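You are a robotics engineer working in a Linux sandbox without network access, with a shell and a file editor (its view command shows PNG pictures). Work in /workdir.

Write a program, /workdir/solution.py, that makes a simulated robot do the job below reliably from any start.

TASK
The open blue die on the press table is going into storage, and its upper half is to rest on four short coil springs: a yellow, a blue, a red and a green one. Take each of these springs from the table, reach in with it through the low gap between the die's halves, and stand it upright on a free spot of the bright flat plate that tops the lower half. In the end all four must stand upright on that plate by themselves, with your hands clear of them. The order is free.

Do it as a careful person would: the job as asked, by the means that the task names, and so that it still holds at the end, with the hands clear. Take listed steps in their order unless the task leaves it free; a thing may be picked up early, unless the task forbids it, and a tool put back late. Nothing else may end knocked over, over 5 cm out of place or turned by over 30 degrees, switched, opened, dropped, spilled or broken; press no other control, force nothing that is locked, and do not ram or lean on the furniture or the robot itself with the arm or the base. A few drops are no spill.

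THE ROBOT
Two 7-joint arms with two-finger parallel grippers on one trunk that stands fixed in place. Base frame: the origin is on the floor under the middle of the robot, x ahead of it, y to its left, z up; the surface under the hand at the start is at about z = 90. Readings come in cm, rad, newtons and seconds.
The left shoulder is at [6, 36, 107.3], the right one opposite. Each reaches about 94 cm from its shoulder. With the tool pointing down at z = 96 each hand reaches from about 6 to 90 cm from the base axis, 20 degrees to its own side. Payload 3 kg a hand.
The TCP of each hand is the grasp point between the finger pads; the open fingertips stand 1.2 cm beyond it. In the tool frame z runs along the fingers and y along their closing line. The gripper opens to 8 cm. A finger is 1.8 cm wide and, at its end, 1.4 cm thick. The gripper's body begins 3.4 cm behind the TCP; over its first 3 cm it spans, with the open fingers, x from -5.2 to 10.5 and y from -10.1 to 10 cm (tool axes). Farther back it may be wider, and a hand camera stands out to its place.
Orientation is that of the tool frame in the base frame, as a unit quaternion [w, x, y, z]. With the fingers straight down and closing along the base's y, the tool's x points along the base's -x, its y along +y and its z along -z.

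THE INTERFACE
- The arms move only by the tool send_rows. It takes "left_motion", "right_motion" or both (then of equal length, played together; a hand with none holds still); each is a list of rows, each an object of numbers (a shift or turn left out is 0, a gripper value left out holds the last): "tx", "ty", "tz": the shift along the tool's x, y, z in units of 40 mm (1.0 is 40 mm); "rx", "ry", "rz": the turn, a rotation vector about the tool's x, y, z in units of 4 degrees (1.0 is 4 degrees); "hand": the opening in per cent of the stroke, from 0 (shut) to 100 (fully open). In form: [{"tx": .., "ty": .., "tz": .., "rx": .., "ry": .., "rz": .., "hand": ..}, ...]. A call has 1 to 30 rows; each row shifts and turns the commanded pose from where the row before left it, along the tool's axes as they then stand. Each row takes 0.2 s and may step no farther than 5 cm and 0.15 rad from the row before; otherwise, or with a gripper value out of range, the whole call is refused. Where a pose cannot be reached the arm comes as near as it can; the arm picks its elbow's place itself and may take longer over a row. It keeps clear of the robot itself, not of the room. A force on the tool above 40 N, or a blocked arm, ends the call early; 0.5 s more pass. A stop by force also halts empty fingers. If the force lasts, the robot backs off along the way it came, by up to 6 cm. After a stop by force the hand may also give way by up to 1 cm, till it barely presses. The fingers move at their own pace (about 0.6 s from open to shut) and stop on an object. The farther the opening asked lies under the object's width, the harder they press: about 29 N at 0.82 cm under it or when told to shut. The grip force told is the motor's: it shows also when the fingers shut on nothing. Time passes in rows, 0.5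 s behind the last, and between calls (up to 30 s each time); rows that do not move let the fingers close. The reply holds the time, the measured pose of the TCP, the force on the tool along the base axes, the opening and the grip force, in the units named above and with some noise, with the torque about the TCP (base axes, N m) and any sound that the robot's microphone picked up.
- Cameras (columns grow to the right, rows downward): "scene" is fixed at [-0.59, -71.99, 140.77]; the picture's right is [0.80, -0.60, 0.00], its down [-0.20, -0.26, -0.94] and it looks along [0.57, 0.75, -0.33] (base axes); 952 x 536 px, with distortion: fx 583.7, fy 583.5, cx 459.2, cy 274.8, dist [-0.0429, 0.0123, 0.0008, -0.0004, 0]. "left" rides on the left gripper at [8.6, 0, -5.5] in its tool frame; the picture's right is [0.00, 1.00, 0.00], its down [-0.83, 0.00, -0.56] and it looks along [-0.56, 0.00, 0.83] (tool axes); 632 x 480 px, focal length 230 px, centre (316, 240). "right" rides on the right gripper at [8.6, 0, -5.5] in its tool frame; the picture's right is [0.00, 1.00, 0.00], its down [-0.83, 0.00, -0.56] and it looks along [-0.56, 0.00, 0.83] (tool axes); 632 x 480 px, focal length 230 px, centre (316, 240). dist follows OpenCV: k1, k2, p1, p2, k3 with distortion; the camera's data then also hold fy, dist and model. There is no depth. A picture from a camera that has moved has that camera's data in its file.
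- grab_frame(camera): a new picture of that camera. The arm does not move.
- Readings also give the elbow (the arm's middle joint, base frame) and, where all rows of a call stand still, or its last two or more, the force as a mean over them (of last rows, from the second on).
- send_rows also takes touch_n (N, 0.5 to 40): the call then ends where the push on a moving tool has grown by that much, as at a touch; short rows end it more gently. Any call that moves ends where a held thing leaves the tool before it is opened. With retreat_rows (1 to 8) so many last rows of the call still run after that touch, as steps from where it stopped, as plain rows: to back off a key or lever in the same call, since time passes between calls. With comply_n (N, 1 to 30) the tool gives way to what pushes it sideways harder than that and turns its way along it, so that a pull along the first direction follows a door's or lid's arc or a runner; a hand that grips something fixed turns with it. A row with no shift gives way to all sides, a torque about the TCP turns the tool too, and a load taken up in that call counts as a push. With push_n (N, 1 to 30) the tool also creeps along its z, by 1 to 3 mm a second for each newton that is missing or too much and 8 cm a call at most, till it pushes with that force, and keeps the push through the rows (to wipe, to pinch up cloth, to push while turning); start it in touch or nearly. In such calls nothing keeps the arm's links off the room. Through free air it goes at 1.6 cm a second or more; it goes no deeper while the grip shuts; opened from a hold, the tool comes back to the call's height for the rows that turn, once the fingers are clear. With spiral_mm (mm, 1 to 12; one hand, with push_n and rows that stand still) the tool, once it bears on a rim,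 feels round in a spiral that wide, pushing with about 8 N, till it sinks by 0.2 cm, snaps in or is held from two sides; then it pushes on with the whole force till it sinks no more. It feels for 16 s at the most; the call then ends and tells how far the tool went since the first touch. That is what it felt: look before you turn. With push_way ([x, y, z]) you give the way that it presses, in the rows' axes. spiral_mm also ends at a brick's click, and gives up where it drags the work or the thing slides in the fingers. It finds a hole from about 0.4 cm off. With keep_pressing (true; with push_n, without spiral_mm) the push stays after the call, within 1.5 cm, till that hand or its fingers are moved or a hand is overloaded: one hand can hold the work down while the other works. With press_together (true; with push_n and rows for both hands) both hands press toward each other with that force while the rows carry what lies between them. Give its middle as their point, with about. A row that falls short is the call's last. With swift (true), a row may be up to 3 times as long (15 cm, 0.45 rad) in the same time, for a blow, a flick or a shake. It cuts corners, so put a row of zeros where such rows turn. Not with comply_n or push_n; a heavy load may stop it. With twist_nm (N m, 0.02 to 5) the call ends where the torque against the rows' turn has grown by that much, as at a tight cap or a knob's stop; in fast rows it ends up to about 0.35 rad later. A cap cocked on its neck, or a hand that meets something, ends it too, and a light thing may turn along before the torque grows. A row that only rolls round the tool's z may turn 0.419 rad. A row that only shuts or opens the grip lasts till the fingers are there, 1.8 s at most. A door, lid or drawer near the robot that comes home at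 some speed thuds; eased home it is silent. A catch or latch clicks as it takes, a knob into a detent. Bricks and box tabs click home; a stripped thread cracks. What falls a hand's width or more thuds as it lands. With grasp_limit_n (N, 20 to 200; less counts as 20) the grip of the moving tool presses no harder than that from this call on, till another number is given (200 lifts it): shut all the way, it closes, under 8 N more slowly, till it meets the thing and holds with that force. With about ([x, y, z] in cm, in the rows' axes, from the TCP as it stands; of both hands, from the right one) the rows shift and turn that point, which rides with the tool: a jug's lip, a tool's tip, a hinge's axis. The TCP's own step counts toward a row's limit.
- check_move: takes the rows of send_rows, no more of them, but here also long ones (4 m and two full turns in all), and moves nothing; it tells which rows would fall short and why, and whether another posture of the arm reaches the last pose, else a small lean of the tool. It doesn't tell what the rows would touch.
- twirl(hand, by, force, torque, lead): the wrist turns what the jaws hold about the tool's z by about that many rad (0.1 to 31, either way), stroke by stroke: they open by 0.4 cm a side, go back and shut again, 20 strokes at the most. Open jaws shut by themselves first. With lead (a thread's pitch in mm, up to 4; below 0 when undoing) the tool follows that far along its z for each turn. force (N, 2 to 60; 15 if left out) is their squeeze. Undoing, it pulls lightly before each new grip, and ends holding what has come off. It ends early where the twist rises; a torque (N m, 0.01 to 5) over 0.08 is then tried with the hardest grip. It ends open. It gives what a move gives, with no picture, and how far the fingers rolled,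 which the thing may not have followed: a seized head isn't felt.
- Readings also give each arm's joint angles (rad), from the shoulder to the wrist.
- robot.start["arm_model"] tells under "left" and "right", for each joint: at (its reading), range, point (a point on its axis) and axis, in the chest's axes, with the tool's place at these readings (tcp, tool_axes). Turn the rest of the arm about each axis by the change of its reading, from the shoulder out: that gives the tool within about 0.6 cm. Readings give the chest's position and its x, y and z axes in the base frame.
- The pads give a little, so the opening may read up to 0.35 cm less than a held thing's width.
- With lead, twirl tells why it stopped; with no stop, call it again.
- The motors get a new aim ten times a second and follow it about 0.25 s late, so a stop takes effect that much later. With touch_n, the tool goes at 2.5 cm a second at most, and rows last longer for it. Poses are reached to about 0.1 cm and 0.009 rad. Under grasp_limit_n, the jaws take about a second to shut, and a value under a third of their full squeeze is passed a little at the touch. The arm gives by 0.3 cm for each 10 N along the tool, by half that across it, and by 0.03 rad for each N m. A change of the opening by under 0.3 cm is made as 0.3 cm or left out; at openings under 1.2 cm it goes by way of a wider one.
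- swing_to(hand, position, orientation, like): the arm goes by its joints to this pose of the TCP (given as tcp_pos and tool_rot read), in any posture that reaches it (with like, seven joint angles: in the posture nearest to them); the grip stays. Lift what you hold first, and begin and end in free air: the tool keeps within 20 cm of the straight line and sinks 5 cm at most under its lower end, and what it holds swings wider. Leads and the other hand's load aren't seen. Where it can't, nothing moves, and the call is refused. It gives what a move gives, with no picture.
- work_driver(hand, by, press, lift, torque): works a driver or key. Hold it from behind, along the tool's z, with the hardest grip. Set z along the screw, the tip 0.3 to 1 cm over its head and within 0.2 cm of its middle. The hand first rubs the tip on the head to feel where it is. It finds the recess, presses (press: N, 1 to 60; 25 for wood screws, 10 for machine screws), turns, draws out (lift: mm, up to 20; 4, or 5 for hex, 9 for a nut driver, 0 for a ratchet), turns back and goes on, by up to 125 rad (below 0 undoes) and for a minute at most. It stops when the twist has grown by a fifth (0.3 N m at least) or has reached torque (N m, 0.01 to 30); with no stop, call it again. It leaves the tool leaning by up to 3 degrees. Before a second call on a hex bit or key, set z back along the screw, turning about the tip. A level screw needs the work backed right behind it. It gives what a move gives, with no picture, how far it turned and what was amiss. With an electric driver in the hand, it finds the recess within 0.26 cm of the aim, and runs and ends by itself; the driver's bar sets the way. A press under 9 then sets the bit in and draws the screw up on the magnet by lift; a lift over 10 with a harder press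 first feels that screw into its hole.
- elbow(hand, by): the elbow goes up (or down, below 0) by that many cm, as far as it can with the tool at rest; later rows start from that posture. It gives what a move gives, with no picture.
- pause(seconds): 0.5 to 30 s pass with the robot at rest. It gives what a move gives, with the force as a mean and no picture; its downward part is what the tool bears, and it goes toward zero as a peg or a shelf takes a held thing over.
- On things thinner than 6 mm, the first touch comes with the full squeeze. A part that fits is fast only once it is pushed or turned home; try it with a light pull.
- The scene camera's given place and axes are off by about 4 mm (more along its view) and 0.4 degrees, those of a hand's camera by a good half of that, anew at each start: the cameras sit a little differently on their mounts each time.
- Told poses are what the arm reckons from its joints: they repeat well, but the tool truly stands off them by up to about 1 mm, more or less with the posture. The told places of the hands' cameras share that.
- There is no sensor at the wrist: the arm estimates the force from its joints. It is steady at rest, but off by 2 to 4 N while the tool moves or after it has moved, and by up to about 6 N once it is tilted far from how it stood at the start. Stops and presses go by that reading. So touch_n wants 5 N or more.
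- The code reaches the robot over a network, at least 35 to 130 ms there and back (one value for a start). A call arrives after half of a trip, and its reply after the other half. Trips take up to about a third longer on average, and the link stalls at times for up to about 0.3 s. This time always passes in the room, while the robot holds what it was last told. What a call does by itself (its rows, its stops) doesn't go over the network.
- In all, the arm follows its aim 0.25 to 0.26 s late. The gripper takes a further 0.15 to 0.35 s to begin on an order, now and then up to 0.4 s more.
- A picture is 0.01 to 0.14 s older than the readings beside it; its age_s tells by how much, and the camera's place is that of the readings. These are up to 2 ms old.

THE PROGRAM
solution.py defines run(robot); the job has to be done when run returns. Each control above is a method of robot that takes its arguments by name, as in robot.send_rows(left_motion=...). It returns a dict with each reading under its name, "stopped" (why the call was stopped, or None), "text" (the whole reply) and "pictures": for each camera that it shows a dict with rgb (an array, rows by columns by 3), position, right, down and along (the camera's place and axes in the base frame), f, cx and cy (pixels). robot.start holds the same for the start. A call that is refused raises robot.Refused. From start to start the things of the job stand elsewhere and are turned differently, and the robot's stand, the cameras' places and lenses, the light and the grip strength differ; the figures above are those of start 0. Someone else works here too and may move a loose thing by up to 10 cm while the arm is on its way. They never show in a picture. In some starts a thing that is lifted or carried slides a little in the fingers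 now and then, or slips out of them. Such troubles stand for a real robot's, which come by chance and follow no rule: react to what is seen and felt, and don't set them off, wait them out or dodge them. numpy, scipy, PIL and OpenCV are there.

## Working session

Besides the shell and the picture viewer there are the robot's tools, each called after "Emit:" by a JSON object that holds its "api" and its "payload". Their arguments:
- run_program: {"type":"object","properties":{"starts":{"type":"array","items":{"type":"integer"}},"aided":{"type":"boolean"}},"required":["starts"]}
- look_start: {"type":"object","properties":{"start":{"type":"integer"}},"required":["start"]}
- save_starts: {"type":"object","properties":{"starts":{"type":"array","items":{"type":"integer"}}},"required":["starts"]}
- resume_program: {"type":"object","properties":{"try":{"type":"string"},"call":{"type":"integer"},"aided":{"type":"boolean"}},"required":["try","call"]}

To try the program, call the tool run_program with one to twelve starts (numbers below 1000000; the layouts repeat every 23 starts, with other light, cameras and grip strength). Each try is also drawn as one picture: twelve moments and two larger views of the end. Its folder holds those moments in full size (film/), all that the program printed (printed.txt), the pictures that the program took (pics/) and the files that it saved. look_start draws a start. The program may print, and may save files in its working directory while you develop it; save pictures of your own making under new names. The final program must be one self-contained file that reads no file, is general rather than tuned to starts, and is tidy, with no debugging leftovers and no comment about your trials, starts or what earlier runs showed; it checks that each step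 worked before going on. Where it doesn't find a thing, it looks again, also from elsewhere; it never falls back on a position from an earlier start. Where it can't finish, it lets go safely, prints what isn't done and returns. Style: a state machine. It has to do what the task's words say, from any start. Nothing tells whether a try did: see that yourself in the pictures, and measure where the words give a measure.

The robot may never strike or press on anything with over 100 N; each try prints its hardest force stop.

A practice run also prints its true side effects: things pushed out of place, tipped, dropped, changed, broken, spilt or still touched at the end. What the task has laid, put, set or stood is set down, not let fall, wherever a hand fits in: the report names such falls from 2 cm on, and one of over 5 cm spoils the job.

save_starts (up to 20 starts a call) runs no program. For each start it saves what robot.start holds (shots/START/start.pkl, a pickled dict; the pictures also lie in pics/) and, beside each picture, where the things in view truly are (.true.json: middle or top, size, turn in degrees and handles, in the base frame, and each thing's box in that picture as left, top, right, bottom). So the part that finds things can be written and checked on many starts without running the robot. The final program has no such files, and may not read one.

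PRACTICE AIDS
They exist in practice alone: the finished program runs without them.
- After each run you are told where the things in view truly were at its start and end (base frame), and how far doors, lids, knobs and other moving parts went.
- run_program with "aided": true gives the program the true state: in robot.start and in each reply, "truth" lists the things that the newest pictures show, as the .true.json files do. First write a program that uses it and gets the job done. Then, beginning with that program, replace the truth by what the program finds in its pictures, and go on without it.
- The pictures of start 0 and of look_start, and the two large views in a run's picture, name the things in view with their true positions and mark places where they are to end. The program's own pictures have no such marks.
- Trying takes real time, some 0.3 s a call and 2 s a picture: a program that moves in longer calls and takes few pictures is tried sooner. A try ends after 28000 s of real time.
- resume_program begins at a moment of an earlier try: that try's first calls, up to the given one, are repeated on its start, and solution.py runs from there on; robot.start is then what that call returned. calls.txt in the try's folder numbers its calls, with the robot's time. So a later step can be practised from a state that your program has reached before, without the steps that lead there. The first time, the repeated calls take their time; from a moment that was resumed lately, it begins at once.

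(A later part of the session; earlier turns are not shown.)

View /workdir/runs/047_start177/film.png

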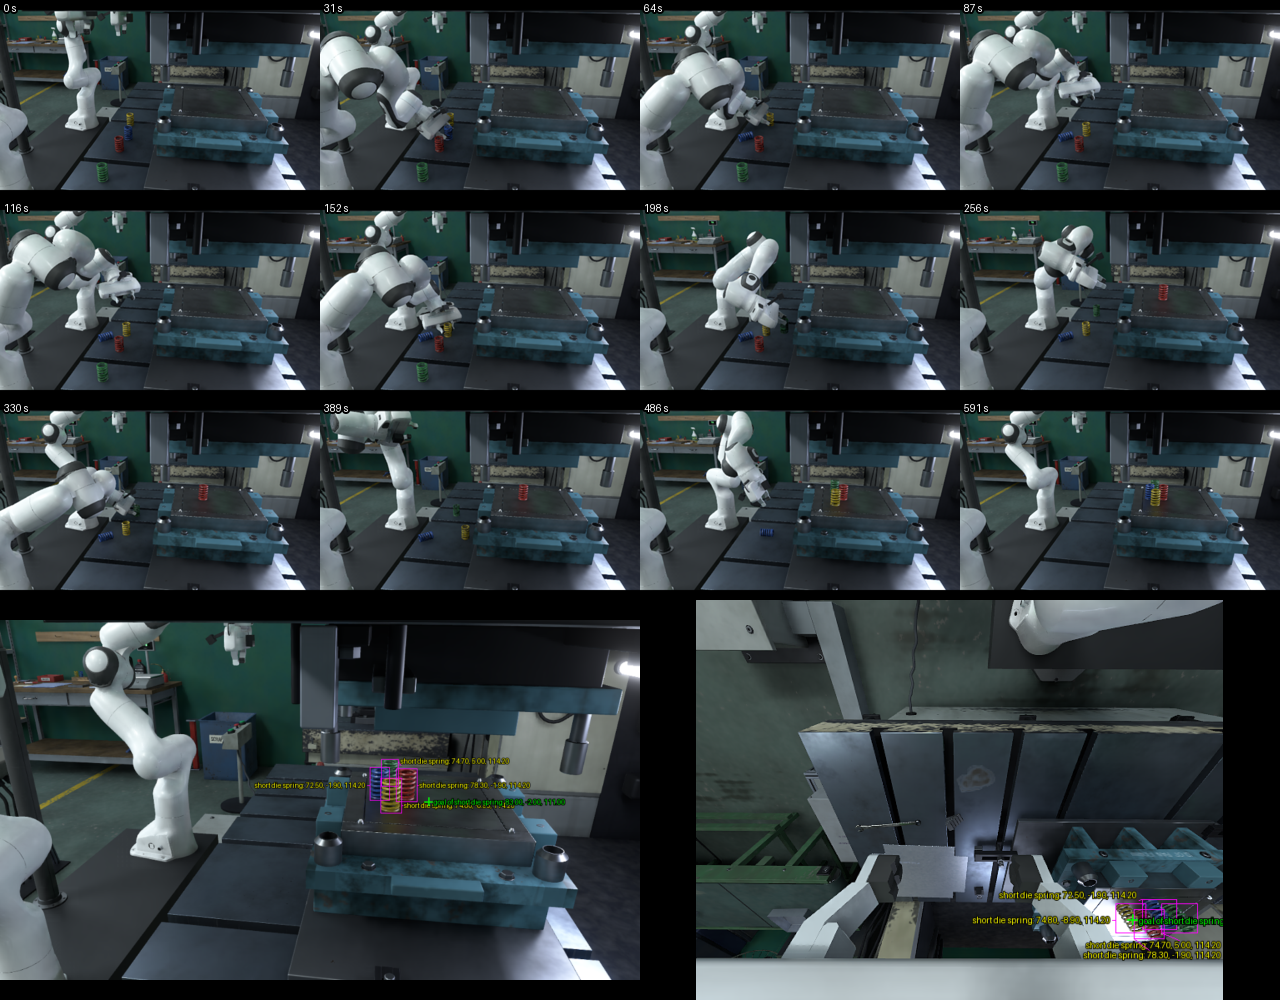

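Emit:
{"api": "run_program", "payload": {"starts": [180,181,182,183,184,185,186,187,188,189]}}

```text
start 180: the program ran to its end; ended at 262 s after 100 calls; force stops 0; side effects: none; picture: runs/048_start180/film.png
truly, at the start (base frame, cm): short die spring middle [47.8, 30.5, 93.2], turned -109.0 degrees; die nest top [88.0, 8.0, 111.0], turned -90.0 degrees; short die spring middle [49.0, -24.6, 93.2], turned 53.0 degrees; short die spring middle [49.0, 13.2, 93.2], turned -60.0 degrees; short die spring middle [49.1, -6.4, 93.2], turned -142.0 degrees
truly, at the end (base frame, cm): short die spring middle [77.8, 8.1, 114.2], turned -111.0 degrees; die nest top [88.0, 8.0, 111.0], turned -90.0 degrees; short die spring middle [80.1, 15.1, 114.2], turned 95.0 degrees; short die spring middle [84.3, 8.1, 114.2], turned -57.0 degrees; short die spring middle [81.0, 0.9, 114.2], turned -173.0 degrees
truly, parts that move: die lifter pad slides from 0 (shut) to 52 (open) mm: -0 at the start, -0 to -0 on the way, -0 at the end
Trouble: the green spring has slid in the fingers.
Trouble: the right hand did not arrive, stopped in row 6 (right hand): the held thing left the tool.
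All four springs stand on the plate.

start 181: the program ran to its end; ended at 163 s after 71 calls; force stops 0; side effects: none; picture: runs/048_start181/film.png
truly, at the start (base frame, cm): short die spring middle [38.0, 27.7, 93.2], turned 30.0 degrees; die nest top [78.0, 8.0, 111.0], turned -90.0 degrees; short die spring middle [39.6, -19.4, 93.2], turned -167.0 degrees; short die spring middle [38.4, 12.1, 93.2], turned -151.0 degrees; short die spring middle [38.5, 1.3, 93.2], turned 48.0 degrees
truly, at the end (base frame, cm): short die spring middle [70.1, 15.2, 114.2], turned 27.0 degrees; die nest top [78.0, 8.0, 111.0], turned -90.0 degrees; short die spring middle [67.6, 8.2, 114.2], turned -111.0 degrees; short die spring middle [73.7, 8.1, 114.2], turned -161.0 degrees; short die spring middle [70.2, 1.1, 114.2], turned 33.0 degrees
truly, parts that move: die lifter pad slides from 0 (shut) to 52 (open) mm: -0 at the start, -0 to -0 on the way, -0 at the end
All four springs stand on the plate.

start 182: the program ran to its end; ended at 224 s after 89 calls; force stops 0; side effects: none; picture: runs/048_start182/film.png
truly, at the start (base frame, cm): short die spring middle [46.0, 38.2, 93.2], turned 5.0 degrees; die nest top [88.0, 8.0, 111.0], turned -90.0 degrees; short die spring middle [46.5, -5.6, 93.2], turned -29.0 degrees; short die spring middle [46.4, 17.7, 93.2], turned -34.0 degrees; short die spring middle [46.9, 8.4, 93.2], turned 20.0 degrees
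truly, at the end (base frame, cm): short die spring middle [77.8, 8.2, 114.2], turned -22.0 degrees; die nest top [88.0, 8.0, 111.0], turned -90.0 degrees; short die spring middle [80.0, 1.3, 114.2], turned -38.0 degrees; short die spring middle [79.9, 15.2, 114.2], turned -53.0 degrees; short die spring middle [83.4, 8.2, 114.2], turned 2.0 degrees
truly, parts that move: die lifter pad slides from 0 (shut) to 52 (open) mm: -0 at the start, -0 to -0 on the way, -0 at the end
Trouble: the yellow spring has slid in the fingers.
All four springs stand on the plate.

start 183: the program ran to its end; ended at 219 s after 101 calls; force stops 0; side effects: none; picture: runs/048_start183/film.png
truly, at the start (base frame, cm): short die spring middle [41.5, 30.2, 93.2], turned -103.0 degrees; die nest top [83.0, 8.0, 111.0], turned -90.0 degrees; short die spring middle [42.3, -9.2, 93.2], turned -35.0 degrees; short die spring middle [41.1, 19.6, 93.2], turned 144.0 degrees; short die spring middle [43.0, 12.5, 93.2], turned -175.0 degrees; clamp nut middle [61.2, 42.2, 94.6], turned -90.0 degrees; front die strap middle [61.2, 44.0, 92.8], turned -90.0 degrees
truly, at the end (base frame, cm): short die spring middle [72.9, 8.2, 114.2], turned -123.0 degrees; die nest top [83.0, 8.0, 111.0], turned -90.0 degrees; short die spring middle [75.6, 15.4, 114.2], turned 37.0 degrees; short die spring middle [75.8, 1.0, 114.2], turned 143.0 degrees; short die spring middle [78.9, 8.2, 114.2], turned 146.0 degrees
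truly, parts that move: die lifter pad slides from 0 (shut) to 52 (open) mm: -0 at the start, -0 to -0 on the way, -0 at the end
Trouble: the green spring has slid in the fingers.
Trouble: the right hand did not arrive, stopped in row 11 (right hand): the held thing left the tool.
All four springs stand on the plate.

start 184: the program ran to its end; ended at 179 s after 71 calls; force stops 0; side effects: none; picture: runs/048_start184/film.png
truly, at the start (base frame, cm): short die spring middle [43.9, 21.8, 93.2], turned 24.0 degrees; die nest top [83.0, 3.0, 111.0], turned -90.0 degrees; short die spring middle [44.3, -29.2, 93.2], turned -148.0 degrees; short die spring middle [42.7, 7.5, 93.2], turned 71.0 degrees; short die spring middle [44.3, -11.0, 93.2], turned 127.0 degrees
truly, at the end (base frame, cm): short die spring middle [75.0, 9.8, 114.2], turned 39.0 degrees; die nest top [83.0, 3.0, 111.0], turned -90.0 degrees; short die spring middle [72.4, 2.8, 114.2], turned -76.0 degrees; short die spring middle [78.6, 2.9, 114.2], turned 59.0 degrees; short die spring middle [75.0, -4.2, 114.2], turned 143.0 degrees
truly, parts that move: die lifter pad slides from 0 (shut) to 52 (open) mm: -0 at the start, -0 to -0 on the way, -0 at the end
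All four springs stand on the plate.

start 185: the program ran to its end; ended at 169 s after 71 calls; force stops 0; side effects: none; picture: runs/048_start185/film.png
truly, at the start (base frame, cm): short die spring middle [43.0, 17.8, 93.2], turned -85.0 degrees; die nest top [83.0, -2.0, 111.0], turned -90.0 degrees; short die spring middle [41.5, -16.1, 93.2], turned -72.0 degrees; short die spring middle [42.2, 0.3, 93.2], turned -24.0 degrees; short die spring middle [43.0, -8.6, 93.2], turned -90.0 degrees
truly, at the end (base frame, cm): short die spring middle [73.0, -1.8, 114.2], turned -85.0 degrees; die nest top [83.0, -2.0, 111.0], turned -90.0 degrees; short die spring middle [75.3, 5.2, 114.2], turned -7.0 degrees; short die spring middle [79.1, -1.9, 114.2], turned -34.0 degrees; short die spring middle [75.7, -9.0, 114.2], turned -79.0 degrees
truly, parts that move: die lifter pad slides from 0 (shut) to 52 (open) mm: -0 at the start, -0 to -0 on the way, -0 at the end
All four springs stand on the plate.

start 186: the program ran to its end; ended at 176 s after 71 calls; force stops 0; side effects: none; picture: runs/048_start186/film.png
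truly, at the start (base frame, cm): short die spring middle [40.2, 29.3, 93.2], turned -87.0 degrees; die nest top [78.0, 3.0, 111.0], turned -90.0 degrees; short die spring middle [40.0, -25.4, 93.2], turned -150.0 degrees; short die spring middle [39.1, 12.0, 93.2], turned 121.0 degrees; short die spring middle [39.9, -10.0, 93.2], turned 103.0 degrees
truly, at the end (base frame, cm): short die spring middle [69.7, 10.0, 114.2], turned -95.0 degrees; die nest top [78.0, 3.0, 111.0], turned -90.0 degrees; short die spring middle [67.1, 3.1, 114.2], turned -79.0 degrees; short die spring middle [73.5, 3.0, 114.2], turned 108.0 degrees; short die spring middle [69.7, -3.9, 114.2], turned 118.0 degrees
truly, parts that move: die lifter pad slides from 0 (shut) to 52 (open) mm: -0 at the start, -0 to -0 on the way, -0 at the end
All four springs stand on the plate.

start 187: the program ran to its end; ended at 181 s after 74 calls; force stops 0; side effects: none; picture: runs/048_start187/film.png
truly, at the start (base frame, cm): short die spring middle [38.3, 25.5, 93.2], turned 117.0 degrees; die nest top [78.0, -2.0, 111.0], turned -90.0 degrees; short die spring middle [37.8, -30.8, 93.2], turned -157.0 degrees; short die spring middle [39.5, 3.8, 93.2], turned -112.0 degrees; short die spring middle [38.2, -15.3, 93.2], turned 27.0 degrees
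truly, at the end (base frame, cm): short die spring middle [69.9, 4.9, 114.2], turned 112.0 degrees; die nest top [78.0, -2.0, 111.0], turned -90.0 degrees; short die spring middle [67.5, -2.1, 114.2], turned -127.0 degrees; short die spring middle [73.5, -2.0, 114.2], turned -116.0 degrees; short die spring middle [70.0, -9.0, 114.2], turned 54.0 degrees
truly, parts that move: die lifter pad slides from 0 (shut) to 52 (open) mm: -0 at the start, -0 to -0 on the way, -0 at the end
All four springs stand on the plate.

start 188: the program ran to its end; ended at 207 s after 97 calls; force stops 0; side effects: none; picture: runs/048_start188/film.png
truly, at the start (base frame, cm): short die spring middle [39.0, 8.4, 93.2], turned -109.0 degrees; die nest top [78.0, 3.0, 111.0], turned -90.0 degrees; short die spring middle [39.0, -25.1, 93.2], turned -143.0 degrees; short die spring middle [39.5, -4.9, 93.2], turned 159.0 degrees; short die spring middle [38.3, -11.1, 93.2], turned -91.0 degrees; die lifter pad middle [78.0, 3.0, 110.4], slid to -0.0 (shut 0.0, open 5.2)
truly, at the end (base frame, cm): short die spring middle [70.4, -3.6, 114.2], turned -111.0 degrees; die nest top [78.0, 3.0, 111.0], turned -90.0 degrees; short die spring middle [67.9, 3.5, 114.2], turned -68.0 degrees; short die spring middle [73.9, 3.4, 114.2], turned -172.0 degrees; short die spring middle [70.4, 10.5, 114.2], turned -38.0 degrees
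truly, parts that move: die lifter pad slides from 0 (shut) to 52 (open) mm: -0 at the start, -0 to -0 on the way, -0 at the end
Trouble: the right hand did not arrive, stopped in row 7 (right hand): the held thing left the tool.
Trouble: the right hand did not arrive, stopped in row 4 (right hand): the held thing left the tool.
All four springs stand on the plate.

start 189: the program ran to its end; ended at 192 s after 72 calls; force stops 0; side effects: none; picture: runs/048_start189/film.png
truly, at the start (base frame, cm): short die spring middle [47.0, 28.2, 93.2], turned 118.0 degrees; die nest top [88.0, -2.0, 111.0], turned -90.0 degrees; short die spring middle [45.3, -27.9, 93.2], turned -121.0 degrees; short die spring middle [46.0, 5.7, 93.2], turned 151.0 degrees; short die spring middle [46.5, -10.7, 93.2], turned -66.0 degrees
truly, at the end (base frame, cm): short die spring middle [77.4, -1.9, 114.2], turned 113.0 degrees; die nest top [88.0, -2.0, 111.0], turned -90.0 degrees; short die spring middle [80.0, 5.1, 114.2], turned -52.0 degrees; short die spring middle [79.9, -8.9, 114.2], turned 137.0 degrees; short die spring middle [83.3, -1.9, 114.2], turned -55.0 degrees
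truly, parts that move: die lifter pad slides from 0 (shut) to 52 (open) mm: -0 at the start, -0 to -0 on the way, -0 at the end
All four springs stand on the plate.
```

```bash
cd /workdir; md5sum solution.py runs/047_start170/solution.py runs/048_start189/solution.py; grep -c -i -E "open\(|pickle|truth|_p\(" solution.py; cat runs/04[78]_*/printed.txt | grep -c "slid in"; cat runs/04[78]_*/printed.txt | grep -c "left the tool"; grep -l -E "slid in|left the tool" runs/04[78]_*/printed.txt | wc -l
```

```text
bd72aff3d45b8002bf18f834000bdbe0  solution.py
bd72aff3d45b8002bf18f834000bdbe0  runs/047_start170/solution.py
bd72aff3d45b8002bf18f834000bdbe0  runs/048_start189/solution.py
0
11
8
7
```

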